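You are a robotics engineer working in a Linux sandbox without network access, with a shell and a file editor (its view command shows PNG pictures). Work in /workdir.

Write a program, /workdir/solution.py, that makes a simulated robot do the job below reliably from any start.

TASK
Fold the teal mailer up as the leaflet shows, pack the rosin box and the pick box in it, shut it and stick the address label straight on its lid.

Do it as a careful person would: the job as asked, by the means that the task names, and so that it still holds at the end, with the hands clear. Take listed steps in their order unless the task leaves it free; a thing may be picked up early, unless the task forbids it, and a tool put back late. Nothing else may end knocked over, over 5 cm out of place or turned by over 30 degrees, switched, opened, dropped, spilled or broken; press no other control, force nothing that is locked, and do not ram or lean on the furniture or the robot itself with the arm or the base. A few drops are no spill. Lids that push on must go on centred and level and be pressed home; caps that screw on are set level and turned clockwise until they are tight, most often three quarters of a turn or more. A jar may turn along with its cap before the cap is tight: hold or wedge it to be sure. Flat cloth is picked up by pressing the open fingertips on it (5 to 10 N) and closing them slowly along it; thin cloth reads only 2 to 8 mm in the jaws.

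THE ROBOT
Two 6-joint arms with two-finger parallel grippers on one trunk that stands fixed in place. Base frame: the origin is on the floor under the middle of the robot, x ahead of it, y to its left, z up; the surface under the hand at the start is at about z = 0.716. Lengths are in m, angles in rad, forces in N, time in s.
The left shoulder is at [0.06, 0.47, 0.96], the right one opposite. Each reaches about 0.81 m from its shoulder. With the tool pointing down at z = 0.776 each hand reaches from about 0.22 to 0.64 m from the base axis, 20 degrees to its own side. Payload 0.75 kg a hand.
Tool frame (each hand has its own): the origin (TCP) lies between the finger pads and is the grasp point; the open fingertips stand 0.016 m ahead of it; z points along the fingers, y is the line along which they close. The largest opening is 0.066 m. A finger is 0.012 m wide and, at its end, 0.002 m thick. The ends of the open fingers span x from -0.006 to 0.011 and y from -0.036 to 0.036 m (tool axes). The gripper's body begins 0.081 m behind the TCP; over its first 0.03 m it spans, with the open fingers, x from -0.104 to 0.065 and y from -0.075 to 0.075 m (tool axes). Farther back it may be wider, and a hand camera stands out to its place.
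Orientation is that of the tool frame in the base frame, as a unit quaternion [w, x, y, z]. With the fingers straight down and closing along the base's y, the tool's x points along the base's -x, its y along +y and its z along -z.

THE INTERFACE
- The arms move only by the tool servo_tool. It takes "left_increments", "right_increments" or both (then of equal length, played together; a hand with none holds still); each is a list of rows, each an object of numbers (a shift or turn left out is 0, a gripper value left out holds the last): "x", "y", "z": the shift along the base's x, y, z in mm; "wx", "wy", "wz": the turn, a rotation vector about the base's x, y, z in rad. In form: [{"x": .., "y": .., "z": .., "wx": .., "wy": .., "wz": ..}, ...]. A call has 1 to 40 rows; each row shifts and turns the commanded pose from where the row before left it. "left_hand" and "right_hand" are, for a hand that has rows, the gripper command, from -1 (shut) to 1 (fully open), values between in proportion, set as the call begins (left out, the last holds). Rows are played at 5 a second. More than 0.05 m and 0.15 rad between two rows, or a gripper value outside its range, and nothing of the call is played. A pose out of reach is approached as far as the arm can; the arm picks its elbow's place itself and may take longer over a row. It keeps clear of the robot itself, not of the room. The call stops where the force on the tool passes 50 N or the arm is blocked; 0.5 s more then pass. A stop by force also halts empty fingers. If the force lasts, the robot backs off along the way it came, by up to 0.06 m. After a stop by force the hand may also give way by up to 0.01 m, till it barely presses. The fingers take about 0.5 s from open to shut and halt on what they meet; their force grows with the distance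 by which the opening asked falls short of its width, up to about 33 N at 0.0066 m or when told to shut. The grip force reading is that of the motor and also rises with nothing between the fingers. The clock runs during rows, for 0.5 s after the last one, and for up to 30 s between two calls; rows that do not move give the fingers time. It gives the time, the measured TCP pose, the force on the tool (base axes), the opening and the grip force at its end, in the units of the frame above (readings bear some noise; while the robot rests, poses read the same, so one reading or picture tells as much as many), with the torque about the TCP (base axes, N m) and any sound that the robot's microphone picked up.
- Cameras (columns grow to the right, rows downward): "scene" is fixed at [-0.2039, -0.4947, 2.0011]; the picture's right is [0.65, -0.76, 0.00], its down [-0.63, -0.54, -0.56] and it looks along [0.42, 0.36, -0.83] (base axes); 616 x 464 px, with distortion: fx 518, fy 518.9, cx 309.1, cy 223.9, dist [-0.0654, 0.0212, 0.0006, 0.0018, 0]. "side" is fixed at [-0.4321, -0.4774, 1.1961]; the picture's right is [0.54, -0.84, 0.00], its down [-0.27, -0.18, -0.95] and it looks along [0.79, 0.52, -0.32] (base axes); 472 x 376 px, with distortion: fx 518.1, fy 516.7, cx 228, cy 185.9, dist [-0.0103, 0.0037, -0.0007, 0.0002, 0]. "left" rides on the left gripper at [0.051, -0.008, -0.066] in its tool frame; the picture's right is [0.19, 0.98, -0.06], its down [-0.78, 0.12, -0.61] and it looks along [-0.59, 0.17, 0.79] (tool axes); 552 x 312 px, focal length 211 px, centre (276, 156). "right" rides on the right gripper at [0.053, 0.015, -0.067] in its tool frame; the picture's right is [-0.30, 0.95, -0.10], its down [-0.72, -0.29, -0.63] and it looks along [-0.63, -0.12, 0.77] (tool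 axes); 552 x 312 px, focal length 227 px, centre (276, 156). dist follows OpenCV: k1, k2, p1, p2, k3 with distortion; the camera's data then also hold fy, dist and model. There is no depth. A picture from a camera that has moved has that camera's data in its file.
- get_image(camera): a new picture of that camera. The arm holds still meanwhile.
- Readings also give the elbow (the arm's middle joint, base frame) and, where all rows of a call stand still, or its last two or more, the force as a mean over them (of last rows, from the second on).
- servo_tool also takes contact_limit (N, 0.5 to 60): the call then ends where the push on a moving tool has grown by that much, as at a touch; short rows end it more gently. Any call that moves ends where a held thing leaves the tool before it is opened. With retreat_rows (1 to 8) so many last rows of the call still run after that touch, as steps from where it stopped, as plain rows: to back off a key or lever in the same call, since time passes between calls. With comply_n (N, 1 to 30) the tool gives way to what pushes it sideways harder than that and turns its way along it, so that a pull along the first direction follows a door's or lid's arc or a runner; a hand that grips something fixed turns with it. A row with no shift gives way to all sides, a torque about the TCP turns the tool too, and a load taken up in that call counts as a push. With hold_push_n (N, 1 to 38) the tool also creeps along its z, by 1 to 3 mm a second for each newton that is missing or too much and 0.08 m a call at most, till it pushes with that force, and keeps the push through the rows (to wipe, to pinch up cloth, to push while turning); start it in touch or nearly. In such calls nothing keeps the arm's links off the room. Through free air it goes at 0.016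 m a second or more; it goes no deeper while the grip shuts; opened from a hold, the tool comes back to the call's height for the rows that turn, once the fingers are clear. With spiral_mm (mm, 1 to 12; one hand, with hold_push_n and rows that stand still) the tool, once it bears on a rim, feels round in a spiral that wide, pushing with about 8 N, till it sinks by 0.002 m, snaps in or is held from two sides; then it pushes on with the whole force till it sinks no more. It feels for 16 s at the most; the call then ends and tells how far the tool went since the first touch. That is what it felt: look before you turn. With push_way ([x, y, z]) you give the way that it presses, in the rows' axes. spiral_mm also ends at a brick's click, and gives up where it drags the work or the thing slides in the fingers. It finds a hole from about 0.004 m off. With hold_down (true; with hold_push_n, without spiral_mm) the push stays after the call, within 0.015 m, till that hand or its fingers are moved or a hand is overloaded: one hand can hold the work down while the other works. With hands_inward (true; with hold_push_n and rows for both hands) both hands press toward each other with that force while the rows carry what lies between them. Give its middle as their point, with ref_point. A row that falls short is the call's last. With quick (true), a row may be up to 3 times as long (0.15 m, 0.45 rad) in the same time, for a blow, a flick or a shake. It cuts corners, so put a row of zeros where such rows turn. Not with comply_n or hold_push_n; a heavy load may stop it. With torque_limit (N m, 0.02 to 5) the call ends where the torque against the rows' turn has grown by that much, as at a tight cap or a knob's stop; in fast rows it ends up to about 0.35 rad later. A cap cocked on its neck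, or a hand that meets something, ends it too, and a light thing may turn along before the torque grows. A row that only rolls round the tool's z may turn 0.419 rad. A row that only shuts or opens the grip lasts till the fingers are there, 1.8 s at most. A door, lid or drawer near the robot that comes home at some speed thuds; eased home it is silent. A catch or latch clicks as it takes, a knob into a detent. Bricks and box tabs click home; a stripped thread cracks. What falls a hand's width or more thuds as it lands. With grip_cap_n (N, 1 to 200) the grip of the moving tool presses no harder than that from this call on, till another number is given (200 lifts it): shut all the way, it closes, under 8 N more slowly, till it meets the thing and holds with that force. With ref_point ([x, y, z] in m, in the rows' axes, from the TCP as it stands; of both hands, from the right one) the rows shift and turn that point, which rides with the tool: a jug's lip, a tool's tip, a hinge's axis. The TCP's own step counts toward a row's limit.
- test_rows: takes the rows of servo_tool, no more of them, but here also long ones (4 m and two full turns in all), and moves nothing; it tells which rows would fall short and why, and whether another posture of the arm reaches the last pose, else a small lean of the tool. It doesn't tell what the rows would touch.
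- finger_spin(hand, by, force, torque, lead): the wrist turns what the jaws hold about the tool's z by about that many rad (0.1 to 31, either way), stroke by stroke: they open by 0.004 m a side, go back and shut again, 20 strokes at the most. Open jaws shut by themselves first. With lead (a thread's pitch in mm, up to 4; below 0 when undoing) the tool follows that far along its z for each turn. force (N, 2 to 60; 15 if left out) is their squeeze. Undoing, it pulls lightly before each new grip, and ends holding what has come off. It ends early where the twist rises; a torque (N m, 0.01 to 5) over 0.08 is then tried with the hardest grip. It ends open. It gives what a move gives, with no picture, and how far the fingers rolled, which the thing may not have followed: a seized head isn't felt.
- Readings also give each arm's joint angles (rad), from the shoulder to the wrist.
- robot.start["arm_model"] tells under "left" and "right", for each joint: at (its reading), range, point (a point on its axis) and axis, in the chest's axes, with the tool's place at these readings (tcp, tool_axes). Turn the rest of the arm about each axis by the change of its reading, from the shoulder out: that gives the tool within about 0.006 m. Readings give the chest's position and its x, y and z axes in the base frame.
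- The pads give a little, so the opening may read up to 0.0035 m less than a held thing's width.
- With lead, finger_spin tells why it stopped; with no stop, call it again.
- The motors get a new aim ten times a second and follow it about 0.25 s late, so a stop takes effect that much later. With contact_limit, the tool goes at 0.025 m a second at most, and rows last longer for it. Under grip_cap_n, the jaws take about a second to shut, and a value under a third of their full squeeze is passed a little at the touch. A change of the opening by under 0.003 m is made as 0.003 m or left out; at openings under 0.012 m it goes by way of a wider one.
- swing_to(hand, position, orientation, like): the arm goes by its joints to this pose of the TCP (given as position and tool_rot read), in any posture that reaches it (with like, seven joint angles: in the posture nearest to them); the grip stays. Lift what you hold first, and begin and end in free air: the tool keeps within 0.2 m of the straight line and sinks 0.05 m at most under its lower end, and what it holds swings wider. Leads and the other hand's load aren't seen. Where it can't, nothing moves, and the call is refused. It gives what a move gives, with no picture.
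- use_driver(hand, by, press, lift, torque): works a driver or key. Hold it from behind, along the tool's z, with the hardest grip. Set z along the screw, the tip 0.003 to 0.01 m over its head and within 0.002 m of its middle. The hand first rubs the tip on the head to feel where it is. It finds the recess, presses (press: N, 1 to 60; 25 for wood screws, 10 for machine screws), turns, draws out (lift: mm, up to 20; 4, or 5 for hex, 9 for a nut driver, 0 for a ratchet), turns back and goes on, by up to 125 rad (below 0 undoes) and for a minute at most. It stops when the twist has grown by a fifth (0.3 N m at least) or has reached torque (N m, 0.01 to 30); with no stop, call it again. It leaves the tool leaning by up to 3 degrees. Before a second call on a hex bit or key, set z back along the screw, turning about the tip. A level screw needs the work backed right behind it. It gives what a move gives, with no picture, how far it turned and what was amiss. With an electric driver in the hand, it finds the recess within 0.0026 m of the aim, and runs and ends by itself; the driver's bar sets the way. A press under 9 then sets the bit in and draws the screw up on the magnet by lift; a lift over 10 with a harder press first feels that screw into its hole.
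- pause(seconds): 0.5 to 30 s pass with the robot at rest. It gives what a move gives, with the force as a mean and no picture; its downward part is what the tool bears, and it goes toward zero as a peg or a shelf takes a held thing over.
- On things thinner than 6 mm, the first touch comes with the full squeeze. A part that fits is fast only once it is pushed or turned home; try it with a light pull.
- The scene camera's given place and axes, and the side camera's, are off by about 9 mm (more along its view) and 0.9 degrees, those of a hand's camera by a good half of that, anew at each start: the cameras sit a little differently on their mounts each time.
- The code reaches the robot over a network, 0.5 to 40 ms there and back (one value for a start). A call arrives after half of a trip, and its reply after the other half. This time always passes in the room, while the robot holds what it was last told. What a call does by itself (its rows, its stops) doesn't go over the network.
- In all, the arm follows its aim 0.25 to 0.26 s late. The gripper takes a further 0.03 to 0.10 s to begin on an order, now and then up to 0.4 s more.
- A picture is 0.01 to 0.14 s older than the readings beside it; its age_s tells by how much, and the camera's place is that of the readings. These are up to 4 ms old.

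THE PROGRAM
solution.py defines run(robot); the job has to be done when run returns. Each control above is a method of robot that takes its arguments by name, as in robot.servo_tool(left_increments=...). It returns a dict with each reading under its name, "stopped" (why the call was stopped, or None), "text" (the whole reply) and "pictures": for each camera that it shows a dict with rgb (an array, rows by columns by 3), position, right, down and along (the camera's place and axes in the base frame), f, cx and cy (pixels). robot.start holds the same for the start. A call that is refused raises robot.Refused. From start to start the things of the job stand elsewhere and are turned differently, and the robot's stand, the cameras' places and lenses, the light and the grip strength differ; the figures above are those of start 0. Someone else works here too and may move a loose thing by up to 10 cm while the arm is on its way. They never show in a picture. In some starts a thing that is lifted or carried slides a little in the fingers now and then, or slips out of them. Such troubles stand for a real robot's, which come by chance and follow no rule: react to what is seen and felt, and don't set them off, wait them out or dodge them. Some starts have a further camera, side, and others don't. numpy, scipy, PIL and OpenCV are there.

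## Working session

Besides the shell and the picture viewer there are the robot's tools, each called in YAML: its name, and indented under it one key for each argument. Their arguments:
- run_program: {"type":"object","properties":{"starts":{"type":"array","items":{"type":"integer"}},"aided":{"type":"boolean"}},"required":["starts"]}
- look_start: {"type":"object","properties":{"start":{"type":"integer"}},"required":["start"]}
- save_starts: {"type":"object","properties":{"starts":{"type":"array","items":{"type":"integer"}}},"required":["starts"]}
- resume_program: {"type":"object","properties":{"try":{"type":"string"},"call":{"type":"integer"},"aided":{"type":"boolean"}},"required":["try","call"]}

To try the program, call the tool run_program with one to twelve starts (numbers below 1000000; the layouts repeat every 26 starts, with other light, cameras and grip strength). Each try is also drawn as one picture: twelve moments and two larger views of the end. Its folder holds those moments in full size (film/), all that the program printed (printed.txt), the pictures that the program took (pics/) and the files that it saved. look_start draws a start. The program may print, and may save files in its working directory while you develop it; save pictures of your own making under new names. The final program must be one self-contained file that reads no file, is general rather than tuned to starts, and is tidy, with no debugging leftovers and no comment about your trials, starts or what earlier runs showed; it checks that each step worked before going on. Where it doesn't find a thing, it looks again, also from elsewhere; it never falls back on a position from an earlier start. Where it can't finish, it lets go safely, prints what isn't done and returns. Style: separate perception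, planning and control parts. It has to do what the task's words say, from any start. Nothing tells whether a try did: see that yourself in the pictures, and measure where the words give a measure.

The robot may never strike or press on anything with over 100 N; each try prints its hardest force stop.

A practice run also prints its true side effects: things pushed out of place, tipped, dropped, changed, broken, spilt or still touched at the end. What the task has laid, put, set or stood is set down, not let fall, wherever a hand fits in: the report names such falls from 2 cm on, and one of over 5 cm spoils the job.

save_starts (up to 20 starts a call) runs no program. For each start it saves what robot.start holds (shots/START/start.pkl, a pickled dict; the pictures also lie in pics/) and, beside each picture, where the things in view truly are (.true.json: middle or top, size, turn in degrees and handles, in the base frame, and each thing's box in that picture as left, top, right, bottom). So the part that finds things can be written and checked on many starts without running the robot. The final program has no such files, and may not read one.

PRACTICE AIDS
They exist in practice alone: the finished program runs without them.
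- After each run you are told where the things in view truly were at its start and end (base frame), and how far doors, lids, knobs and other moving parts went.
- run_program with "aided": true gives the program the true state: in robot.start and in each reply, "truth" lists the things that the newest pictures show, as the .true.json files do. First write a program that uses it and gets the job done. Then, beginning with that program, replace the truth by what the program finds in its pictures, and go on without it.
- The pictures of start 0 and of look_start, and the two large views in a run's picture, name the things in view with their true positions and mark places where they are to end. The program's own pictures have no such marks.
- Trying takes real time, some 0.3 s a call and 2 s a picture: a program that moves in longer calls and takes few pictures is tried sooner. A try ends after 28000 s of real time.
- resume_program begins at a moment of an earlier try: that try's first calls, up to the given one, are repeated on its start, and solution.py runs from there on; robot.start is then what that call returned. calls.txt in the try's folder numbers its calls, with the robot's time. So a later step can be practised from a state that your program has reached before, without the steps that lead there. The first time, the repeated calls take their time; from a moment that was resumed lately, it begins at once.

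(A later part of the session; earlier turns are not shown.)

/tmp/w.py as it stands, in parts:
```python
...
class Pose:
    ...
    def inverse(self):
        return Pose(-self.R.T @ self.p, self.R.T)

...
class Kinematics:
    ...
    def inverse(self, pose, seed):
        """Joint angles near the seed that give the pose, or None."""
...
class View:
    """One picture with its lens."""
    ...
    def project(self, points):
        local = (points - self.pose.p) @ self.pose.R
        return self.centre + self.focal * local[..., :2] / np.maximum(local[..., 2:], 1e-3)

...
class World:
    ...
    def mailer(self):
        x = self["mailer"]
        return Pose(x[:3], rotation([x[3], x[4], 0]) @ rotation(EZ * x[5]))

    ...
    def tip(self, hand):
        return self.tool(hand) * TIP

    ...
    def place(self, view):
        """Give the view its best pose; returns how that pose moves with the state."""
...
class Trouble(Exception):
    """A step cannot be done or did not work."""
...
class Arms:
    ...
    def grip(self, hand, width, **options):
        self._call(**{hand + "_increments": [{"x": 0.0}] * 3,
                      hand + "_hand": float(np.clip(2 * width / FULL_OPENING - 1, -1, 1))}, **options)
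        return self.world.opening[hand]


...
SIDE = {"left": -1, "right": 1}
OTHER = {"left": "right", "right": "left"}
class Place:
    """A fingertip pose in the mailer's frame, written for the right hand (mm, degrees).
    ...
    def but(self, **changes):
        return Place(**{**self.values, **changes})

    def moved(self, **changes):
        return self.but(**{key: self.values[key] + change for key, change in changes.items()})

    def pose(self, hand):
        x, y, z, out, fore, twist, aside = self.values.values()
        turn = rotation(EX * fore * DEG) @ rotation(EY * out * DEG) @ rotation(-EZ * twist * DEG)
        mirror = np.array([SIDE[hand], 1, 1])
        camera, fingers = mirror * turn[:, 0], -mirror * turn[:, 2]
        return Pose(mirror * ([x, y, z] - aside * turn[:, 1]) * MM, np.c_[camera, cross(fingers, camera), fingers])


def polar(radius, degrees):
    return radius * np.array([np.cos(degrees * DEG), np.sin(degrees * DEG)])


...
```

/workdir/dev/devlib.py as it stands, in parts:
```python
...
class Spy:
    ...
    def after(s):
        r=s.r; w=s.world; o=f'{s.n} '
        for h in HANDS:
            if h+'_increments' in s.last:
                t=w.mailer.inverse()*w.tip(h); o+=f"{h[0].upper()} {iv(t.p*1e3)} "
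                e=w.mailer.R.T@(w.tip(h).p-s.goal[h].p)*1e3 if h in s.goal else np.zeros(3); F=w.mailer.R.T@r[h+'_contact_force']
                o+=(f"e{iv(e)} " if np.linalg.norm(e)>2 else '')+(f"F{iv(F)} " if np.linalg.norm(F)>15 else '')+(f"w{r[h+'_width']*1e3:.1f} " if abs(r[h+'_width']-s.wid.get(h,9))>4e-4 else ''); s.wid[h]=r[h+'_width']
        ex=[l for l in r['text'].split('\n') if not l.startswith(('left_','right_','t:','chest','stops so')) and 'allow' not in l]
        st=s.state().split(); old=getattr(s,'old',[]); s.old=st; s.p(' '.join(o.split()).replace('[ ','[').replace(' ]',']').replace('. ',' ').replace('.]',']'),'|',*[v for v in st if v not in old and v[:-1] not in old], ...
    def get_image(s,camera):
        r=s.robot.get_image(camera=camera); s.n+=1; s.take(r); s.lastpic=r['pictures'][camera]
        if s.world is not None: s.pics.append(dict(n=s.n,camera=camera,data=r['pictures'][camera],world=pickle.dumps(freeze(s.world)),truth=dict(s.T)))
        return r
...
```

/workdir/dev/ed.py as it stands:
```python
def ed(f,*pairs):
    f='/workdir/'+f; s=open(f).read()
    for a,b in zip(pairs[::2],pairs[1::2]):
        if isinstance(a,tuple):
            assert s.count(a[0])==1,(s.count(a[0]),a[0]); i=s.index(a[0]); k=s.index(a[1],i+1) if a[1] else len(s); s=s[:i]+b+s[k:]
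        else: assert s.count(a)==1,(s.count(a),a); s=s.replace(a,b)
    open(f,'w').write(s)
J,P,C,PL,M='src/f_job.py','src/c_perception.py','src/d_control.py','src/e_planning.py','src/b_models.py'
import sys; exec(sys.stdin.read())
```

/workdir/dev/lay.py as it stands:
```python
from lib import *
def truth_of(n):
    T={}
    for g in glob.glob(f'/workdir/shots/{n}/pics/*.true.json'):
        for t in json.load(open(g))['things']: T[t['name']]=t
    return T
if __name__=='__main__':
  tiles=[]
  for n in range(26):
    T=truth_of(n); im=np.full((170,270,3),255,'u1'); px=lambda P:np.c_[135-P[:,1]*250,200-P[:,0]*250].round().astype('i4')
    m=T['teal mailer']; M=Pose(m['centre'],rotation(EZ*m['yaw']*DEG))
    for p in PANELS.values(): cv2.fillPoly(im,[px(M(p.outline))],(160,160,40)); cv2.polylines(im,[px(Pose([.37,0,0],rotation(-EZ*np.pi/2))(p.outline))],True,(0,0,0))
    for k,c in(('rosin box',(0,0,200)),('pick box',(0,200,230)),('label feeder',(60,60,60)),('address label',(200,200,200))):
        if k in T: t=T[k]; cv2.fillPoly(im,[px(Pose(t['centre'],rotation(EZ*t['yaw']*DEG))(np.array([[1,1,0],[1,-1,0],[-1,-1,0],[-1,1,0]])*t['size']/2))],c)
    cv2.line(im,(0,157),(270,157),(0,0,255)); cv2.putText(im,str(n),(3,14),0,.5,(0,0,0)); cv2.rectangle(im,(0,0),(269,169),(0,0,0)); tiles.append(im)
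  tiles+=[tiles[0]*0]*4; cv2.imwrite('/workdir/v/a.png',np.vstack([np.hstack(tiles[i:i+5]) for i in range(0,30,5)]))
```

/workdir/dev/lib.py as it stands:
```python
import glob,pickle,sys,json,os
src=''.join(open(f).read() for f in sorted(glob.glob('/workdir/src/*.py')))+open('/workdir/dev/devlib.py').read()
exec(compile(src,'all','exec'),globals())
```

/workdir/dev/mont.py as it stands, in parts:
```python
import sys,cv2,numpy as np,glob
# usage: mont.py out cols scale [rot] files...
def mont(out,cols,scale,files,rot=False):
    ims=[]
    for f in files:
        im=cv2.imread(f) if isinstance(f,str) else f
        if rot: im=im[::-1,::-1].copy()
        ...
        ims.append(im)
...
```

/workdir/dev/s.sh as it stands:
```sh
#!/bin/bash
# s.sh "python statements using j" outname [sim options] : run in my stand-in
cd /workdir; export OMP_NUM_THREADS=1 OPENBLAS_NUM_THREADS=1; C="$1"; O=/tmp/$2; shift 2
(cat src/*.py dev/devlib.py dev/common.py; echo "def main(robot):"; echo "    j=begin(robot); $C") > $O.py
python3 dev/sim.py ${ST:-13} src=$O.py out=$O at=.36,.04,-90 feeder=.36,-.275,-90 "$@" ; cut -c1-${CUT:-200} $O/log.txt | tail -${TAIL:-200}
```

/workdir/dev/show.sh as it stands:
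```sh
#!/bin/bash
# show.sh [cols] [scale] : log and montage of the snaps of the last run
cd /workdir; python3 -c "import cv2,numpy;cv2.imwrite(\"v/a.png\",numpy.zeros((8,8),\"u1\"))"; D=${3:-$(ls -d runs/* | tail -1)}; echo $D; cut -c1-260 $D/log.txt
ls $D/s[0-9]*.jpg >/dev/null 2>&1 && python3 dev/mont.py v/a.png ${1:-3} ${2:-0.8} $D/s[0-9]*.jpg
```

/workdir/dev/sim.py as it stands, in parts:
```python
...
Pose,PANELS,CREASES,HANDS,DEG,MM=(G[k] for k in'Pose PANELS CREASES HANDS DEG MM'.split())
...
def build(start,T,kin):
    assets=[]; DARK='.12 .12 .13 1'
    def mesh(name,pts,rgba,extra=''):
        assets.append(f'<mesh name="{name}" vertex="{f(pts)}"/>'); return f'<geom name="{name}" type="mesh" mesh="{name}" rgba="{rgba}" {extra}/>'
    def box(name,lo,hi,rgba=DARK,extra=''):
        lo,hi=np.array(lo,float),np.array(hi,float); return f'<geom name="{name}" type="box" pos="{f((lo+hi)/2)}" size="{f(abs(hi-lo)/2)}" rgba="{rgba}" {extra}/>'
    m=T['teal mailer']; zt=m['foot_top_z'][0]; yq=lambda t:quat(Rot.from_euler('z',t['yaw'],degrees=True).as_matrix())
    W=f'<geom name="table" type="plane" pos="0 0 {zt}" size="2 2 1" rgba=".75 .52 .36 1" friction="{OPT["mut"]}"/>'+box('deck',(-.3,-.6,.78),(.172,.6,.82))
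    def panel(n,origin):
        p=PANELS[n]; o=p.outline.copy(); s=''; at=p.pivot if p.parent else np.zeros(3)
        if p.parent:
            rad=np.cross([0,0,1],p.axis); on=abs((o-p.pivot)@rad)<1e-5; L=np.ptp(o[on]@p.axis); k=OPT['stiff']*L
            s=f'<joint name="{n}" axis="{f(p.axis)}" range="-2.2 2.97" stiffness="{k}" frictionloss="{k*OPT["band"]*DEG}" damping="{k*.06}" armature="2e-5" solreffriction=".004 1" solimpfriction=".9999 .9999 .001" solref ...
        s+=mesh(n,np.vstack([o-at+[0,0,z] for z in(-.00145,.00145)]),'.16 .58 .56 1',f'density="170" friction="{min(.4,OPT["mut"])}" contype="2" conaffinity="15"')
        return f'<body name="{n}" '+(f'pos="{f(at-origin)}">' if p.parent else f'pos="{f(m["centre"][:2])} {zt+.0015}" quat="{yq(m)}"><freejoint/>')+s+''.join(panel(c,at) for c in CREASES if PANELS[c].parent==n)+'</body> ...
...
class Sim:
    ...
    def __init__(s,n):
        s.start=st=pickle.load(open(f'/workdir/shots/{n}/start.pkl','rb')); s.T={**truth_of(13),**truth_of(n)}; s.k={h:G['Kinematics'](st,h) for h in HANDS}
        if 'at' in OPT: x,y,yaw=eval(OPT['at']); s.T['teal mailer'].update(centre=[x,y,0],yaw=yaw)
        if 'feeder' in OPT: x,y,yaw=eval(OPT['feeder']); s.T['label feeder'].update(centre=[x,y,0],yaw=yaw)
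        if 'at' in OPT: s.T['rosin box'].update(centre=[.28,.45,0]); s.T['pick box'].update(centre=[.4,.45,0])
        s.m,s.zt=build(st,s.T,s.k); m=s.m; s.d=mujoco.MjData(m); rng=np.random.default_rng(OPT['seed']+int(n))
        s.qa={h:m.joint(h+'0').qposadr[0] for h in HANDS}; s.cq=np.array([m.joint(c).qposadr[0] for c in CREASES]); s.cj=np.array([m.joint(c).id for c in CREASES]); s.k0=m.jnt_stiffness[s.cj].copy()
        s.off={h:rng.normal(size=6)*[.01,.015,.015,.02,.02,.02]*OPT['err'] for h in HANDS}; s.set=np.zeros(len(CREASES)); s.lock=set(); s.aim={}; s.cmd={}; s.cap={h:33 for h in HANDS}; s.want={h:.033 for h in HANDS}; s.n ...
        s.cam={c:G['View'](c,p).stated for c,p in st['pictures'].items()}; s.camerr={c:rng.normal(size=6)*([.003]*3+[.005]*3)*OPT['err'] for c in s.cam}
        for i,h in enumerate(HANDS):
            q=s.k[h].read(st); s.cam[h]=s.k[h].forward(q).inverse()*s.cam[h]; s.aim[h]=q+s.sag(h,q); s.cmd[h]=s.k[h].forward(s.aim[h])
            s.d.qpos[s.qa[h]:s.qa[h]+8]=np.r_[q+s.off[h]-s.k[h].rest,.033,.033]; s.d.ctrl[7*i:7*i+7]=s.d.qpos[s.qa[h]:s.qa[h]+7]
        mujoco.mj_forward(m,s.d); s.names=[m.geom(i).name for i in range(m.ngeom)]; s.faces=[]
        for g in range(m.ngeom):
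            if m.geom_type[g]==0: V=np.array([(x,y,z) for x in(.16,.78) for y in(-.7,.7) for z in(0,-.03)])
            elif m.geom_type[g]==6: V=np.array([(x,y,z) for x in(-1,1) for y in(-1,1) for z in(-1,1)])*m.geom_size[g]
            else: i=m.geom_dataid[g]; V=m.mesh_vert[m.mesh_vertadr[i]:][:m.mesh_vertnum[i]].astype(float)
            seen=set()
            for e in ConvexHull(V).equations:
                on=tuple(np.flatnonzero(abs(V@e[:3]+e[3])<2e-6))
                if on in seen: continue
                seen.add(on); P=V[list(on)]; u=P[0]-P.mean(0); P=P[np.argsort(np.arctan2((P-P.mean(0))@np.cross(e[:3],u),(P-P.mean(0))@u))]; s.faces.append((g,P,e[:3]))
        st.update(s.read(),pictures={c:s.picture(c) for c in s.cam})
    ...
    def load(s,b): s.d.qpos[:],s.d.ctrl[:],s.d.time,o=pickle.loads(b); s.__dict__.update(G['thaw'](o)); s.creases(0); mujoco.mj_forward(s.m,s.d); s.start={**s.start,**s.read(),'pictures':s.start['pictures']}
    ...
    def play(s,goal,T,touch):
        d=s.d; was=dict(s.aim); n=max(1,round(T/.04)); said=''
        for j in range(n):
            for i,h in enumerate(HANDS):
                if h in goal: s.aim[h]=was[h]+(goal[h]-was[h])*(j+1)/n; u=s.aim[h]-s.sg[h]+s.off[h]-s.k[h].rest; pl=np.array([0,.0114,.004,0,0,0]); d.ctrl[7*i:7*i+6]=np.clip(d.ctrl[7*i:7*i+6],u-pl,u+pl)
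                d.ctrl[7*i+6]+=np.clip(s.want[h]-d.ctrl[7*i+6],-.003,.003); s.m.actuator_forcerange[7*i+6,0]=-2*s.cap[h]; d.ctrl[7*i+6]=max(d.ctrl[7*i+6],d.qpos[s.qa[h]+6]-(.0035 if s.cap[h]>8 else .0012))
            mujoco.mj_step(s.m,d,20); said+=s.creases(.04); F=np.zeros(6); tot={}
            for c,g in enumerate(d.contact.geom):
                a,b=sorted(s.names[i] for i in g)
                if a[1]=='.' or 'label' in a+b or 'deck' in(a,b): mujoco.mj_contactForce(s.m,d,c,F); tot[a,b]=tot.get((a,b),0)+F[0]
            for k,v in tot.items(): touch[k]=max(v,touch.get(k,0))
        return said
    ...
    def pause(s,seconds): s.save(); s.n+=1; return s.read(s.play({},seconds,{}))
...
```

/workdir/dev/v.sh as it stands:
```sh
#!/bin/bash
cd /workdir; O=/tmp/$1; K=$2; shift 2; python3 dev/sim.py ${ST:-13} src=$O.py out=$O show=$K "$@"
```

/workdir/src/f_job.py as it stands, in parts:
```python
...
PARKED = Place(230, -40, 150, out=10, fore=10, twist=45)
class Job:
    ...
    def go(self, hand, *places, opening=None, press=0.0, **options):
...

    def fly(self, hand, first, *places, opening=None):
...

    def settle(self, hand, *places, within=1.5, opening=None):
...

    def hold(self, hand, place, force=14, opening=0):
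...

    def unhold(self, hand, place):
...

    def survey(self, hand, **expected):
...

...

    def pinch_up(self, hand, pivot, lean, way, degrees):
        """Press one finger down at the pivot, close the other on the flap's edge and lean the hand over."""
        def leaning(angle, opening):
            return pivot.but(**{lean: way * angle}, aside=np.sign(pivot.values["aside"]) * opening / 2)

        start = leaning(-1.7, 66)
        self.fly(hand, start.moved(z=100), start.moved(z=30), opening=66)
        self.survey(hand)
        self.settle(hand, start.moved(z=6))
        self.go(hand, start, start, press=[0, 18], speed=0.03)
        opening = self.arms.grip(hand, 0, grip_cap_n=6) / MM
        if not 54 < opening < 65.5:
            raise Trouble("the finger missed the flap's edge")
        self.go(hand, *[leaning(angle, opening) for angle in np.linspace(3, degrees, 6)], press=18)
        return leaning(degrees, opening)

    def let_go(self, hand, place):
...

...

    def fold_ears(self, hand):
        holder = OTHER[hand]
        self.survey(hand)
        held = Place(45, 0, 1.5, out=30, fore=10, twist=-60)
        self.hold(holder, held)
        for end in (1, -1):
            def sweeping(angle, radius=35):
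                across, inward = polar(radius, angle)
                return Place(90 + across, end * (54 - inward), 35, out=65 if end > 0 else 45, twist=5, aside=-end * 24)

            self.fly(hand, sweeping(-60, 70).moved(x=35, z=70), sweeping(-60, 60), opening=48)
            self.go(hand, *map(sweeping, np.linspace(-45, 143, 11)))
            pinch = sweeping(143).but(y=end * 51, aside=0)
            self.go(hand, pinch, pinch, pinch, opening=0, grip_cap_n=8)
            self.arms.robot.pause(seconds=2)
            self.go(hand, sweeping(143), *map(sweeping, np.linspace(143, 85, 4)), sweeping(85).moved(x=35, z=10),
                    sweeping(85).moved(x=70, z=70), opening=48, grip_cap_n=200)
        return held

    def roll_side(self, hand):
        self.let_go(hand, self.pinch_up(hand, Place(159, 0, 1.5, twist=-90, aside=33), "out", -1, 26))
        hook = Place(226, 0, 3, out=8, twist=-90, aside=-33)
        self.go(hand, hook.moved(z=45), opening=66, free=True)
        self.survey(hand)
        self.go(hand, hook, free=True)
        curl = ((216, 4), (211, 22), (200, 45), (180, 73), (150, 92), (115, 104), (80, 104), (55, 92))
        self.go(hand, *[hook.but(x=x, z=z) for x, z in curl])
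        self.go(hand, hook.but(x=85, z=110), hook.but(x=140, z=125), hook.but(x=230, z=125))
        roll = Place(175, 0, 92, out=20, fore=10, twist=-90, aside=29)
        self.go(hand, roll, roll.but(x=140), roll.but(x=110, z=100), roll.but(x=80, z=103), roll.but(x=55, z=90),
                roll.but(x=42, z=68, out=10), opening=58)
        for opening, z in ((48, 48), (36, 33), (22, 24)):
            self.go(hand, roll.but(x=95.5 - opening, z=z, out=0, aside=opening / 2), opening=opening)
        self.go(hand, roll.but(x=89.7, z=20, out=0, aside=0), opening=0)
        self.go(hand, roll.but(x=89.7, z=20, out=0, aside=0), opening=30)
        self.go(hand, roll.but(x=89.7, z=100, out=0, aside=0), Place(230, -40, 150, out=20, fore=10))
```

resume_program:
  try: "runs/021_start13"
  call: 68
  aided: true

```text
start 13: the program ran to its end; ended at 143 s after 18 calls; force stops 0; side effects: none; picture: runs/023_start13/film.png
truly, at the start (base frame, m): teal mailer middle [0.331, 0.014, 0.727], turned -101.0 degrees; rosin box middle [0.228, 0.272, 0.736], turned -67.0 degrees; teal mailer inside top [0.335, 0.013, 0.729], turned -101.0 degrees; pick box middle [0.398, 0.339, 0.735], turned 32.0 degrees; address label middle [0.462, -0.254, 0.801], turned -101.0 degrees; teal mailer right outer wall middle [0.308, -0.109, 0.727], turned to -0.0 degrees (shut 90.0, open 0.0); teal mailer right wall top middle [0.301, -0.143, 0.727], turned to 0.0 degrees (shut 90.0, open 0.0); teal mailer right back ear middle [0.393, -0.113, 0.727], turned to 0.0 degrees (shut 90.0, open 0.0); teal mailer right inner wall middle [0.295, -0.177, 0.727], turned to 0.0 degrees (shut 90.0, open 0.0); teal mailer right front ear middle [0.227, -0.082, 0.727],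 turned to -0.0 degrees (shut 90.0, open 0.0); teal mailer back wall middle [0.415, -0.002, 0.727], turned to -0.0 degrees (shut 90.0, open 0.0); teal mailer right lid wing middle [0.478, -0.12, 0.727], turned to 0.0 degrees (shut 90.0, open 0.0); teal mailer front wall middle [0.247, 0.03, 0.727], turned to 0.0 degrees (shut 90.0, open 0.0); teal mailer lid middle [0.497, -0.017, 0.727], turned to -0.0 degrees (shut 90.0, open 0.0); label feeder middle [0.502, -0.262, 0.763], turned -101.0 degrees; teal mailer left inner wall middle [0.366, 0.205, 0.727], turned to 0.0 degrees (shut 90.0, open 0.0)
truly, at the end (base frame, m): teal mailer middle [0.383, 0.033, 0.732], turned -93.0 degrees; rosin box middle [0.228, 0.272, 0.736], turned -67.0 degrees; teal mailer inside top [0.387, 0.033, 0.733], turned -93.0 degrees; pick box middle [0.398, 0.339, 0.735], turned 32.0 degrees; address label middle [0.462, -0.254, 0.801], turned -101.0 degrees; teal mailer right back ear middle [0.462, -0.084, 0.727], turned to 0.5 degrees (shut 90.0, open 0.0); teal mailer left front ear middle [0.315, 0.146, 0.763], turned to -33.2 degrees (shut 90.0, open 0.0); teal mailer right outer wall middle [0.377, -0.092, 0.732], turned to -0.0 degrees (shut 90.0, open 0.0); teal mailer right wall top middle [0.376, -0.127, 0.732], turned to 0.2 degrees (shut 90.0, open 0.0); teal mailer right lid wing middle [0.547, -0.08, 0.727], turned to 0.4 degrees (shut 90.0, open 0.0); teal mailer right inner wall middle [0.374, -0.161, 0.732], turned to 0.0 degrees (shut 90.0, open 0.0); teal mailer back wall middle [0.468, 0.029, 0.727], turned to 5.1 degrees (shut 90.0, open 0.0); teal mailer left outer wall middle [0.389, 0.158, 0.732], turned to 0.0 degrees (shut 90.0, open 0.0); teal mailer front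 wall middle [0.323, 0.036, 0.767], turned to 73.3 degrees (shut 90.0, open 0.0); teal mailer left wall top middle [0.39, 0.193, 0.732], turned to 0.2 degrees (shut 90.0, open 0.0); teal mailer right front ear middle [0.307, -0.074, 0.764], turned to -29.4 degrees (shut 90.0, open 0.0)
truly, parts that move: teal mailer right outer wall turns from 90 (shut) to 0 (open) degrees: -0 at the start, -0 to 1.3 on the way, -0 at the end; teal mailer right wall top turns from 90 (shut) to 0 (open) degrees: 0 at the start, 0 to 0.2 on the way, 0.2 at the end; teal mailer right back ear turns from 90 (shut) to 0 (open) degrees: 0 at the start, 0 to 14.7 on the way, 0.5 at the end; teal mailer right inner wall turns from 90 (shut) to 0 (open) degrees: 0 at the start, 0 to 0 on the way, 0 at the end; teal mailer right front ear turns from 90 (shut) to 0 (open) degrees: -0 at the start, -38 to -0 on the way, -29.4 at the end; teal mailer back wall turns from 90 (shut) to 0 (open) degrees: -0 at the start, -0 to 18.6 on the way, 5.1 at the end; teal mailer right lid wing turns from 90 (shut) to 0 (open) degrees: 0 at the start, 0 to 0.4 on the way, 0.4 at the end; teal mailer front wall turns from 90 (shut) to 0 (open) degrees: 0 at the start, 0 to 90.6 on the way, 73.3 at the end
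```

```bash
cd /workdir && dev/show.sh 2 .9
```

```text
runs/023_start13
69 R 110,85,1 F3,-2,26 w66.0 | front=91 LFE=-38 RFE=-38? M384,40,727/-93
   tips [[109.6, 117.8, 0.4], [109.5, 51.9, 1.4]] ff 0.8
70 R 110,86,0 e2,1,0 F9,-8,21 w65.0 | M384,39,727/-93
   tips [[110.0, 118.1, -1.3], [109.8, 53.2, 1.4]] ff 0.1
71 R 110,86,1 e2,2,2 F11,-12,24 |
   tips [[109.9, 118.3, -1.3], [109.6, 53.7, 3.1]] ff 0.1
72 R 110,85,0 e2,1,0 w66.0 |
   tips [[109.8, 118.3, -1.3], [109.5, 52.4, 1.1]] ff 0.2
73 R 109,85,0 w61.4 | M385,40,727/-93
   tips [[109.2, 115.2, -1.0], [108.9, 53.9, 1.3]] ff 8.8
74 R 110,84,1 e2,2,0 | front=90 back=2 RBE=1 M386,40,727/-93
   tips [[109.7, 114.6, 1.4], [109.4, 53.2, 1.1]] ff 8.9
75 R 110,83,3 e2,1,0 | back=6 RBE=4
   tips [[110.2, 113.8, 5.7], [109.5, 52.9, 1.2]] ff 8.5
76 R 111,82,7 e3,0,0 | back=10 RBE=9 M385,39,727/-93
   tips [[111.6, 111.9, 11.9], [110.8, 51.7, 1.4]] ff 7.4
77 R 112,79,12 e4,-1,0 w60.4 | back=19 RFE=-38 RBE=15 M385,38,727/-94
   tips [[112.9, 107.9, 21.9], [111.9, 51.0, 1.7]] ff 5.9
78 R 114,76,15 e6,-2,-2 w52.1 | back=6 RBE=1 M383,37,727/-94
   tips [[113.9, 98.2, 28.0], [113.6, 52.9, 2.2]] ff 0.0
79 R 113,69,11 e5,-6,-10 F-1,-1,16 w25.4 | front=77 RFE=-36 M386,36,728/-92/tilt1
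   tips [[112.8, 78.9, 19.1], [113.1, 59.3, 3.0]] ff 0.1
80 snap scene | front=77 back=6 LFE=-38 RFE=-36 RBE=1 M386,36,728/-92/tilt1
81 pause []
82 R 117,83,22 e9,8,0 F1,6,23 w62.7 | front=73 back=5 LFE=-33 RFE=-29 M385,34,728/-92/tilt1
83 R 116,81,52 w65.7 | M383,33,732/-93/tilt5
86 snap scene right left | front=73 back=5 LFE=-33 RFE=-29 M383,33,732/-93/tilt5
```

```bash
cd /workdir
python3 dev/ed.py <<'E'
ed(J,("    def pinch_up(self","    def fold_ears"),'''    def point(self, hand, place):
        """Where the point of the hand that the place speaks of is now (mailer's frame, mm, as for the right hand)."""
        on_hand = place.pose(hand).inverse()(place.but(aside=0).pose(hand).p)
        return (self.world.mailer.inverse() * self.world.tip(hand))(on_hand) * [SIDE[hand], 1, 1] / MM

    def pinch_up(self, hand, pivot, lean, way):
        """Raise a flat flap a little: one finger presses at the pivot, the other bites the flap's edge."""
        def leaning(angle, opening=66):
            return pivot.but(**{lean: way * angle}, aside=np.sign(pivot.values["aside"]) * opening / 2)

        self.fly(hand, pivot.moved(z=100), pivot.moved(z=30), opening=66)
        self.survey(hand)
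        self.settle(hand, pivot.moved(z=5))
        self.go(hand, pivot, pivot, press=[0, 16], speed=0.03)
        card = self.point(hand, pivot)[2]
        self.go(hand, leaning(-4.2), press=16)
        table = self.point(hand, leaning(0, -66))[2]
        self.go(hand, leaning(np.clip((table - card) / 66 / DEG, -3.6, -1.5)), press=16)
        opening = self.arms.grip(hand, 0, grip_cap_n=9) / MM
        if not 54 < opening < 65:
            raise Trouble("the finger missed the flap's edge")
        self.go(hand, *[leaning(angle, opening) for angle in (0, 4, 10, 16, 22)], press=18)
        self.go(hand, leaning(22), leaning(22), leaning(22).moved(z=5), leaning(22).moved(z=60),
                press=[8, 0, 0, 0], opening=66, grip_cap_n=200)

    def fold_front_wall(self, hand):
        holder = OTHER[hand]
        self.pinch_up(hand, Place(99, -51.3, 1.5, aside=33), "fore", -1)
        hook = Place(50, -120, 60, out=15, fore=25, aside=-33)
        self.fly(hand, hook, opening=66)
        held = Place(55, 32, 1.5, out=35, twist=90)
        self.hold(holder, held)
        self.survey(hand)
        path = [hook.but(y=-122, z=1, out=8), hook.but(y=-111, z=1.5, out=8)]
        for angle in np.linspace(25, 160, 14):
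            reach, height = polar(61, angle) - polar(13, max(angle, 60)) - polar(1.5, angle + 90)
            path.append(hook.but(y=-54 - reach, z=height, fore=np.interp(angle, (40, 100), (25, 10))))
        self.settle(hand, path[0].moved(z=20), path[0].moved(z=2))
        self.go(hand, *path, path[-1], press=[0] * 16 + [4], speed=0.1)
        self.arms.robot.pause(seconds=4)
        self.go(hand, *path[:8:-1], hook.but(y=-70, z=55), hook.but(x=100, y=-80, z=100), speed=0.15)
        self.unhold(holder, held)

    def fold_back_wall(self, hand):
        holder = OTHER[hand]
        self.pinch_up(hand, Place(106, 51.3, 1.5, aside=-33), "fore", 1)
        blade = Place(145, 178, 0.5, out=52, twist=-90, aside=-33)
        self.fly(hand, blade.moved(x=20, z=70), opening=66)
        held = Place(55, -25, 1.5, out=30, fore=15, twist=-45)
        self.hold(holder, held)
        self.survey(hand)
        self.settle(hand, blade.moved(z=20), blade.moved(z=2))
        path = [blade, blade.but(x=122), blade.but(x=95, z=15)]
        for angle in np.linspace(15, 80, 6):
            reach, height = polar(np.interp(angle, (15, 60), (120, 90)), angle)
            path.append(blade.but(x=68, y=54 + reach, z=height, fore=0.4 * angle))
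        self.go(hand, *path, path[-2], path[-3], path[-3].moved(x=120, z=40))
        self.unhold(holder, held)
        held = Place(203, 0, 1.5, out=2, twist=180)
        self.hold(holder, held, opening=66)
        self.survey(hand)

        def pushing(angle):
            reach, height = polar(50, angle) - polar(3, angle + 90)
            return Place(np.interp(angle, (100, 130), (62, 45)), 54 + reach, height, aside=-33,
                         out=np.interp(angle, (70, 105, 135), (64, 55, 15)))

        behind = pushing(60).but(y=135, z=36)
        self.fly(hand, behind.moved(x=120, z=60), behind.moved(x=80), behind)
        self.go(hand, *map(pushing, np.linspace(60, 160, 13)), pushing(160), press=[0] * 13 + [4])
        self.arms.robot.pause(seconds=4)
        self.go(hand, *map(pushing, np.linspace(150, 70, 7)), pushing(70).moved(y=35), pushing(70).moved(x=110, y=35, z=20))
        self.fly(hand, PARKED)
        self.unhold(holder, held)

''',
'self.let_go(hand, self.pinch_up(hand, Place(159, 0, 1.5, twist=-90, aside=33), "out", -1, 26))','self.pinch_up(hand, Place(159, 0, 1.5, twist=-90, aside=33), "out", -1)')
ed('dev/sim.py','density="170"','density="110"')
E
dev/s.sh "j.fold_front_wall('left'); j.survey('left'); j.fold_back_wall('left')" w 
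```

```text
sim 131s real 6s calls 49 END front=4 LFE=1 LBE=8 LW=25 RFE=2 M364,40,727/-97
1 L -230,-40,151 w66.0 R 231,-40,148 e1,0,-2 w66.0 | M360,40,727/-90
2 L -99,-85,30 |
3 L -98,-84,7 |
4 L -99,-85,1 F-1,0,20 | {L:LO25}
5 L -99,-85,1 F7,5,16 | {L:LO25 L:table21}
6 L -100,-85,0 F-8,-6,20 | {L:LO15 L:table21}
7 L -100,-84,0 F-6,-5,20 w61.4 | {L:LFE9 L:LO17}
8 L -99,-82,13 e0,-2,0 F-8,-8,22 w59.1 | front=25 LFE=1 {L:LFE13 L:LO19}
9 L -98,-81,74 w66.0 | front=8 M361,40,727/-90 {L:LFE9 L:LO18}
10 L -50,-90,72 |
11 R 54,33,13 e-1,1,2 w0.0 |
12 R 55,32,2 F-1,1,18 | {R:floor15}
13 L -48,-90,55 e2,2,38 | LIMIT out of reach left deck {R:floor15}
14 L -48,-90,55 e2,2,38 | LIMIT out of reach left deck {R:floor15}
15 L -48,-90,55 e2,2,38 | LIMIT out of reach left deck {R:floor16}
16 L -48,-90,55 e2,2,38 | LIMIT out of reach left deck {R:floor16}
17 L -48,-90,55 e2,-113,31 | LIMIT out of reach left deck {R:floor16}
18 pause ['']
19 L -93,-50,117 e7,0,3 | {R:floor16}
20 R 87,32,93 | {R:floor16}
21 R 231,-40,150 |
22 L -99,84,34 e7,0,3 |
23 L -105,85,8 |
24 L -106,85,7 |
25 L -106,84,1 F1,0,20 | {L:LO16}
26 L -106,84,1 F-10,-14,22 w65.5 | {L:LO18 L:table18}
27 L -106,84,0 w66.0 | {L:LO12 L:table20}
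28 L -106,84,0 w62.4 | {L:LBE9 L:LO13}
29 L -107,81,11 e-1,1,-2 w56.4 | front=7 back=22 lid=-1 LBE=1 M359,40,727/-90 {L:LBE13 L:LO15}
30 L -103,84,79 e3,2,5 w66.0 | front=6 back=-1 lid=1 tuck=1 LBE=8 RFE=2 RO=3 M356,43,728/-90/tilt1 {L:LBE21 L:LO24}
31 L -138,165,94 e6,-13,-2 |
32 L -144,179,100 e1,1,4 |
33 R 55,-25,12 |
34 R 55,-25,3 F8,-2,14 | M356,43,727/-90 {R:floor15}
35 L -123,179,29 | {R:floor15}
36 L -124,177,28 | {R:floor15}
37 L -168,99,140 | front=4 LW=25 RO=1 M364,39,727/-95 {L:LW12 R:floor27}
38 R 82,-25,93 | M363,40,727/-95 {R:floor17}
39 R 230,-40,150 |
40 R 203,0,12 w66.0 |
41 R 204,-1,1 F1,-1,18 | {R:RI8}
42 L -182,160,101 e-120,-8,65 | M363,40,728/-95 {R:RI9}
43 L -61,169,36 | {R:RI9}
44 L -47,39,15 e-2,-3,-5 | {R:RI9}
45 pause ['']
46 L -172,142,67 | {R:RI9}
47 L -230,-40,149 | {R:RI9}
48 R 204,0,93 | M364,40,727/-97 {R:RI12}
49 R 230,-40,150 |
```

```bash
cd /workdir && python3 dev/ed.py <<'E'
ed(J,'''        self.go(hand, *[leaning(angle, opening) for angle in (0, 4, 10, 16, 22)], press=18)
''','''        pivot = pivot.moved(**{"y" if lean == "fore" else "x": -3 * way if lean == "fore" else -3})
        self.go(hand, *[leaning(angle, opening) for angle in (0, 4, 10, 16, 22)], press=20)
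''','out=15, fore=25, aside=-33)','out=15, fore=11, aside=-33)',', fore=np.interp(angle, (40, 100), (25, 10))','',
'hook.but(y=-111, z=1.5, out=8)','hook.but(y=-113, z=1.5, out=8)')
ed('dev/sim.py',"s.m.actuator_forcerange[7*i+6,0]=-2*s.cap[h];","s.want[h]=d.ctrl[7*i+6] if s.cap[h]<30 and d.actuator_force[7*i+6]<-1.9*s.cap[h] and abs(d.actuator_velocity[7*i+6])<.002 and s.want[h]<0 and not d.ctrl.__setitem__(7*i+6,d.qpos[s.qa[h]+6]-s.cap[h]*1e-4) else s.want[h];",
"(.0035 if s.cap[h]>8 else .0012))","s.cap[h]*1e-4)")
E
sed -i 's/at=.36,.04,-90/at=.37,.04,-90/' dev/s.sh
dev/s.sh "j.fold_front_wall('left'); j.survey('left'); j.fold_back_wall('left')" w | grep -v '|$' 
```

```text
sim 129s real 7s calls 45 END front=81 LFE=-42 LBE=9 LW=26 RFE=-33 M355,39,728/-101
1 L -230,-40,151 w66.0 R 231,-40,148 e1,0,-2 w66.0 | M370,40,727/-90
4 L -99,-85,1 F-1,0,20 | {L:LO23}
5 L -99,-85,1 F7,5,16 | {L:LO25 L:table21}
6 L -100,-85,0 F-8,-6,20 | {L:LO15 L:table21}
7 L -100,-84,0 F-6,-5,20 w61.9 | {L:LFE9 L:LO16}
8 L -99,-81,13 e0,-4,0 F-8,-9,24 w60.7 | front=26 {L:LFE8 L:LO21}
9 L -98,-77,74 w66.0 | front=8 M371,39,727/-90 {L:LO21}
12 R 55,32,2 F-1,1,18 | {R:floor15}
13 L -48,-89,10 e2,1,1 | {R:floor15}
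14 L -50,-89,9 | {R:floor16}
15 L -49,22,25 | front=160 LFE=-84 RFE=-84 M372,39,727/-90 {L:front12 R:floor17}
16 pause ['']
17 L -101,-48,106 | front=85 LFE=-45 RFE=-45 {L:front4 R:floor18}
18 R 87,32,93 | {R:floor18}
19 R 231,-40,150 | LFE=-44 RFE=-44
22 L -107,84,1 F-2,-1,21 | {L:LO17}
23 L -107,85,1 F-11,-15,23 w65.5 | M372,39,727/-91 {L:LO19 L:table19}
24 L -107,85,0 F7,10,10 w66.0 | {L:LO14 L:table22}
25 L -106,84,0 w61.8 | M373,40,727/-91 {L:LBE9 L:LO14}
26 L -107,81,13 e-1,4,0 F8,12,11 w60.6 | back=23 LBE=12 M372,40,727/-91 {L:LBE7 L:LO16}
27 L -106,79,76 w66.0 | front=84 LBE=9 M370,39,727/-90 {L:LO12}
30 R 51,-17,25 e-4,8,13 F11,-4,16 | front=82 LFE=-49 RFE=-40 M371,41,728/-91 {R:front11}
31 R 54,-24,3 e-1,1,1 | front=80 LFE=-44 RFE=-35 M363,41,728/-92 {R:floor13 R:front11}
32 L -124,178,28 | LFE=-43 RFE=-34 {R:floor13 R:front5}
33 L -168,100,139 | front=83 LFE=-45 LW=27 RFE=-33 M371,37,727/-97 {L:LW12 R:floor24 R:front4}
34 R 82,-25,93 | front=81 LFE=-42 M362,38,728/-99 {R:floor20 R:front0}
35 R 230,-40,150 | LW=26
36 R 203,-1,12 w66.0 | M361,38,728/-99
37 R 204,-1,1 F2,-1,18 | {R:RI13}
38 L -182,160,99 e-120,-8,63 | M361,37,728/-99 {R:RI14}
39 L -62,168,35 F-4,-14,7 | {R:RI14}
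40 L -47,39,15 e-2,-2,-5 | {R:RI14}
41 pause ['']
42 L -172,142,67 | {R:RI14}
43 L -230,-40,148 | {R:RI14}
44 R 205,-1,92 | M355,39,728/-101 {R:RI21}
```

```bash
cd /workdir && python3 dev/ed.py <<'E'
ed(J,'Place(55, -25, 1.5, out=30, fore=15, twist=-45)','Place(55, -18, 1.5, out=42)',
'self.fly(hand, behind.moved(x=120, z=60), behind.moved(x=80), behind)','self.fly(hand, behind.moved(x=120, z=60), behind.moved(x=80), behind)')
ed('dev/sim.py','density="110"','density="50"')
E
dev/s.sh "j.fold_front_wall('left'); j.survey('left'); j.fold_back_wall('left');j.fold_ears('right')" w | grep -v '|$' | sed 2,18d
```

```text
sim 127s real 7s calls 45 END front=85 back=58 lid=6 LFE=-40 LBE=7 LW=-50 RFE=-40 RBE=-10 RO=-3 RT=2 RI=2 RW=-11 M331,28,729/-80/tilt1
25 L -106,84,0 w61.8 | M373,40,727/-91 {L:LBE9 L:LO15}
26 L -106,81,13 e0,4,0 F8,12,11 w60.6 | back=24 LBE=10 LO=1 M372,41,729/-91/tilt1 {L:LBE7 L:LO17}
27 L -105,79,76 w66.0 | back=3 M370,40,730/-90/tilt3 {L:LO12}
28 L -139,164,93 e5,-14,-3 | front=84
31 R 54,-17,4 e-1,1,3 F1,0,22 | back=2 M371,41,727/-90 {R:floor8}
32 L -124,178,28 | {R:floor8}
33 L -168,99,139 | lid=6 LW=16 M372,40,727/-91 {L:LW4 L:lid0 R:floor10}
34 R 93,-18,93 | {R:floor9}
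37 R 204,-1,1 F0,0,17 | {R:RI8}
38 L -181,163,99 e-119,-5,63 | {R:RI8}
39 L -63,169,35 | back=28 lid=5 LBE=9 LO=-2 LW=17 RBE=2 RO=6 RT=2 RI=1 M372,39,746/-91/tilt9 {L:LW2 R:RI9}
40 L -57,47,17 e-12,6,-3 | front=92 back=114 lid=-12 LBE=7 LO=-4 LW=-126 RFE=-44 RBE=-15 RO=11 RT=-2 RW=-28 M335,27,745/-81/tilt11 {!L.bracket:LW2 !R.cam:RW1 L:back5 L:LBE4 L:LW10 R:RI20}
41 pause ['']
42 L -172,142,67 | front=85 back=58 lid=6 LW=-50 RFE=-40 RBE=-10 RO=-5 RT=2 RI=2 RW=-11 M330,27,731/-79/tilt1 {!L.bracket:LW1 !L.motor:LW0 !R.cam:RW1 L:back1 L:LW3 R:RI16}
43 L -230,-41,148 | {R:RI13}
44 R 205,0,93 | RO=-3 M331,28,729/-80/tilt1 {R:RI12}
EXC Trouble('the left hand cannot reach where it has to go') fold_ears>hold>fly>_move>move>_rows
   self.fly(hand, place.moved(x=0.9 * place.values["out"], z=90), place.moved(z=10), opening=opening)
  q [ 0.6  -0.04  2.04  0.08  0.07 -3.19] [ 0.96  0.57  2.24  1.69  0.71 -0.28]
```

```bash
cd /workdir && dev/v.sh w 33.2,33.6,39,40.8 eyes="[(-3,3,2),(-6,0,.7)]" aim=0,80,0 zoom=.85
```

```text
(no output)
```

View /workdir/v/a.png

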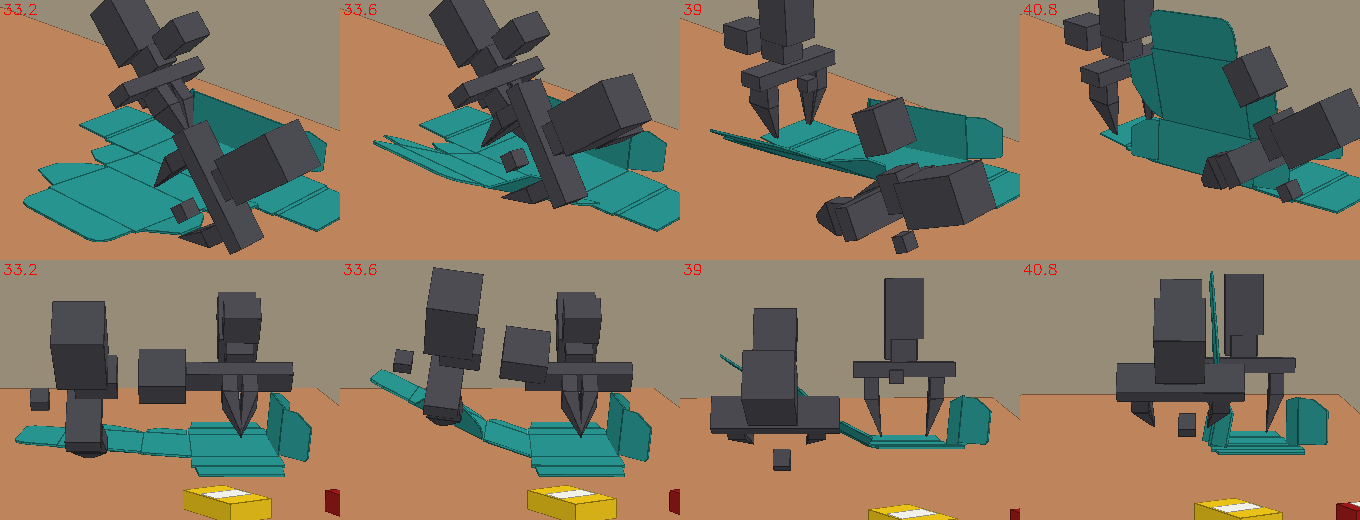

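```bash
cd /workdir && dev/v.sh w 33.9,33.13,33.17,33.20 eyes="[(-3,3,2),(-6,0,.7)]" aim=0,80,0 zoom=.85
```

```text
(no output)
```

View /workdir/v/a.png

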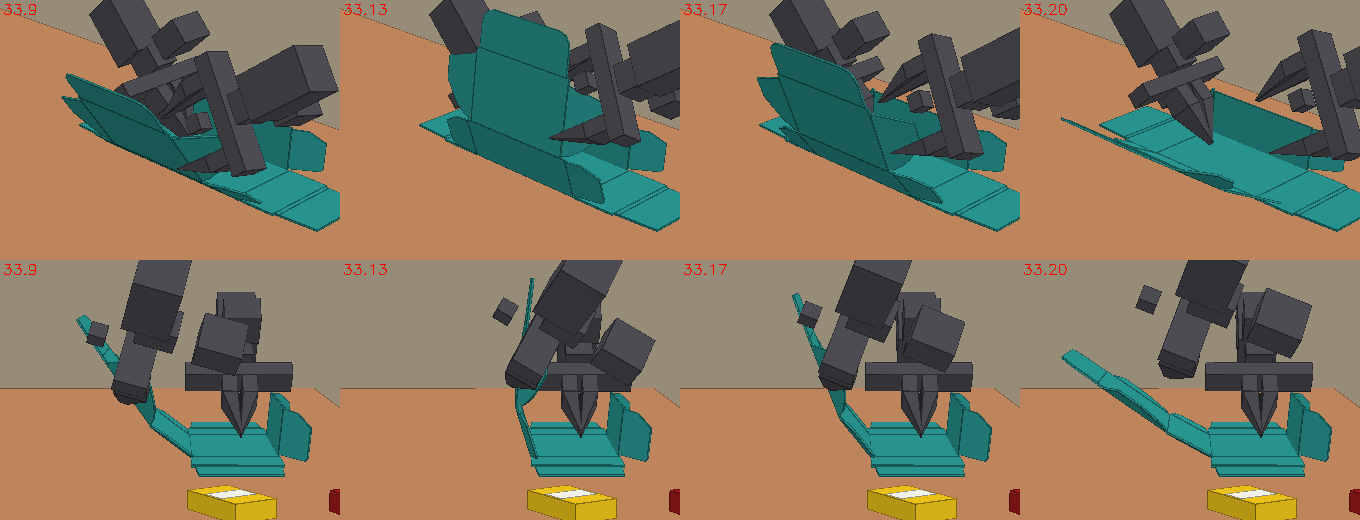

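```bash
cd /workdir && python3 dev/ed.py <<'E'
ed('dev/devlib.py',"if v not in old and v[:-1] not in old]","if v.rstrip('?') not in [o.rstrip('?') for o in old]]")
ed(J,'Place(55, -18, 1.5, out=42)','Place(55, -22, 1.5, out=42)','np.linspace(15, 80, 6)','np.linspace(15, 98, 7)',
"path[-2], path[-3], path[-3].moved(x=120, z=40))\n        self.unhold(holder, held)\n","path[-2], path[-3], path[-4], path[-4].moved(x=120, z=40))\n        self.go(holder, held, held.moved(z=10))\n",
("        held = Place(203, 0","        self.fly(hand, PARKED)\n        self.unhold"),'''        held = Place(128, -22, 1.5, out=46)
        self.go(holder, held.moved(z=10), held, held, press=[0, 0, 18])
        self.survey(hand)

        def pushing(angle):
            reach, height = polar(78, angle) - polar(4, angle + 90)
            return Place(66, 54 + reach, height, out=np.interp(angle, (130, 160), (68, 60)))

        behind = pushing(45).but(y=160, z=42)
        self.fly(hand, behind.moved(x=120, z=60), behind.moved(x=80), behind, opening=0)
        self.go(hand, *map(pushing, np.linspace(45, 162, 14)), pushing(162), press=[0] * 14 + [4])
        self.arms.robot.pause(seconds=4)
        self.go(hand, *map(pushing, np.linspace(150, 70, 7)), pushing(70).moved(y=35), pushing(70).moved(x=110, y=35, z=20))
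''','Place(45, 0, 1.5, out=30, fore=10, twist=-60)','Place(55, -22, 1.5, out=42)')
E
dev/s.sh "j.fold_front_wall('left'); j.survey('left'); j.fold_back_wall('left');j.fold_ears('right')" w | grep -v '|$' | sed 2,23d
```

```text
sim 143s real 10s calls 55 END front=76 back=77 lid=29 tuck=-10 LFE=-20 LBE=-22 LO=1 LW=-1 RFE=-18 RBE=-21 RT=2 RW=17 M386,19,727/-92
32 L -124,178,28 | {R:floor8}
33 L -168,95,140 | back=41 lid=7 LW=16 RW=-12 M371,40,727/-91 {!R.rail:RW2 L:LW4 L:lid1 R:floor10}
34 R 54,-22,14 e-1,0,2 | {R:floor10}
35 R 128,-21,4 e0,1,3 F1,-1,27 | back=40 RT=2 {R:RO10}
36 L -186,160,102 e-120,0,60 w0.0 | {R:RO11}
37 L -66,160,42 | {R:RO11}
38 L -67,-12,30 e-1,7,2 | front=81 back=162 lid=-20 LFE=-39 LBE=-84 LW=1 RBE=-84 M370,41,727/-90 {L:LW1 L:lid8 R:RO11}
39 pause ['']
40 L -176,119,92 | front=82 back=86 lid=5 LBE=-45 LW=16 RBE=-45 RW=-11 M369,41,727/-90 {L:LW0 L:lid4 R:RO11}
41 L -230,-41,148 | {R:RO11}
42 R 169,-22,92 | {R:RO10}
43 R 230,-40,150 | back=85
44 L -54,-20,15 e1,2,3 | front=68 back=62 lid=77 LFE=-26 LBE=-4 LO=3 LW=30 RBE=-35 M389,18,733/-97/tilt3 {!L.rail:LW6 L:front2 L:LFE1}
45 L -53,-21,5 e2,1,4 F0,0,22 | front=72 back=54 lid=85 LFE=-17 LBE=-5 LW=35 RFE=-39 RBE=-16 M392,18,729/-94/tilt1 {!L.rail:LW1 L:floor7 L:front0 L:LFE5}
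46 R 121,133,35 e0,4,2 w48.0 | front=73 back=39 lid=38 LFE=-16 LBE=-2 LW=18 RBE=-11 M393,19,729/-92/tilt1 {!L.rail:LW1 L:floor8 L:front1 L:LFE5 R:RBE6}
47 R 66,64,43 e3,7,10 F10,-7,11 | front=74 back=90 lid=40 tuck=-28 LFE=-17 LBE=-21 LO=2 LW=-1 RFE=-33 RBE=-21 RW=-38 M393,20,728/-92/tilt1 {!L.bracket:tuck1 !L.rail:LW4 !R.bracket:RW12 L:floor12 L:fro
48 R 68,65,43 e6,14,8 w20.0 | front=73 back=87 lid=43 tuck=-23 LFE=-18 RFE=-26 RBE=-11 RW=-42 M390,19,728/-94 {!L.bracket:tuck1 !L.rail:LW2 !R.bracket:RW13 L:floor12 L:front1 L:LFE3 R:back8 R:lid3 R:R
49 pause ['']
50 R 135,25,79 e-29,-18,-24 w48.1 | front=75 back=96 lid=25 tuck=-12 LFE=-19 RFE=-19 RBE=-21 RW=-31 M387,17,729/-95/tilt2 FORCE STOP {!L.bracket:tuck1 !R.cam:label feeder54 !R.motor:RW7 !R.rail:RW2 L:
51 R 135,23,77 e16,153,40 | back=100 lid=20 tuck=-15 RFE=-18 RW=-33 M386,17,729/-96/tilt1 FORCE STOP {!L.bracket:tuck1 !R.cam:label feeder59 L:floor10 L:LFE3 R:RW4}
52 R 62,-56,42 e2,1,6 | front=74 back=77 lid=28 tuck=-10 LFE=-17 LBE=-22 RW=17 M382,17,727/-95 {!L.bracket:tuck2 !R.cam:label feeder2 L:floor16 L:front1 L:LFE4 R:RFE10 R:RW8}
53 R 63,-51,41 e1,0,6 w8.3 | front=76 lid=29 LFE=-20 LO=1 M386,19,727/-92 {L:floor11 L:front1 L:LFE3 R:front8}
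54 pause ['']
55 R 163,-41,112 e2,2,6 w48.0 | {L:floor10 L:LFE1}
```

```bash
cd /workdir
cat > dev/lay2.py <<'E'
from lay import *
tiles=[]
for n in range(26):
    st=pickle.load(open(f'/workdir/shots/{n}/start.pkl','rb')); T=truth_of(n); z=T['teal mailer']['foot_top_z'][0]
    xs,ys=np.arange(.8,.36,-.003),np.arange(.7,-.1,-.003); g=np.stack([*np.meshgrid(xs,ys,indexing='ij'),np.full((len(xs),len(ys)),z)],-1)
    v=View('scene',st['pictures']['scene']); u=v.project(g).astype('f4'); im=cv2.remap(v.rgb,u[...,0],u[...,1],1)[...,::-1].astype('u1').copy()
    for x in(.5,.6,.7): cv2.line(im,(0,int((.8-x)/.003)),(300,int((.8-x)/.003)),(0,0,255))
    for y in(.2,.4): cv2.line(im,(int((.7-y)/.003),0),(int((.7-y)/.003),200),(255,0,0))
    cv2.putText(im,str(n),(3,14),0,.5,(0,255,0)); tiles.append(im)
tiles+=[tiles[0]*0]*4; cv2.imwrite('/workdir/v/a.png',np.vstack([np.hstack(tiles[i:i+5]) for i in range(0,30,5)]))
print({k for n in range(26) for k in truth_of(n) if 'teal' not in k})
E
cd dev && python3 lay2.py
```

```text
{'rosin box', 'pick box', 'mailer leaflet', 'address label', 'label feeder'}
```

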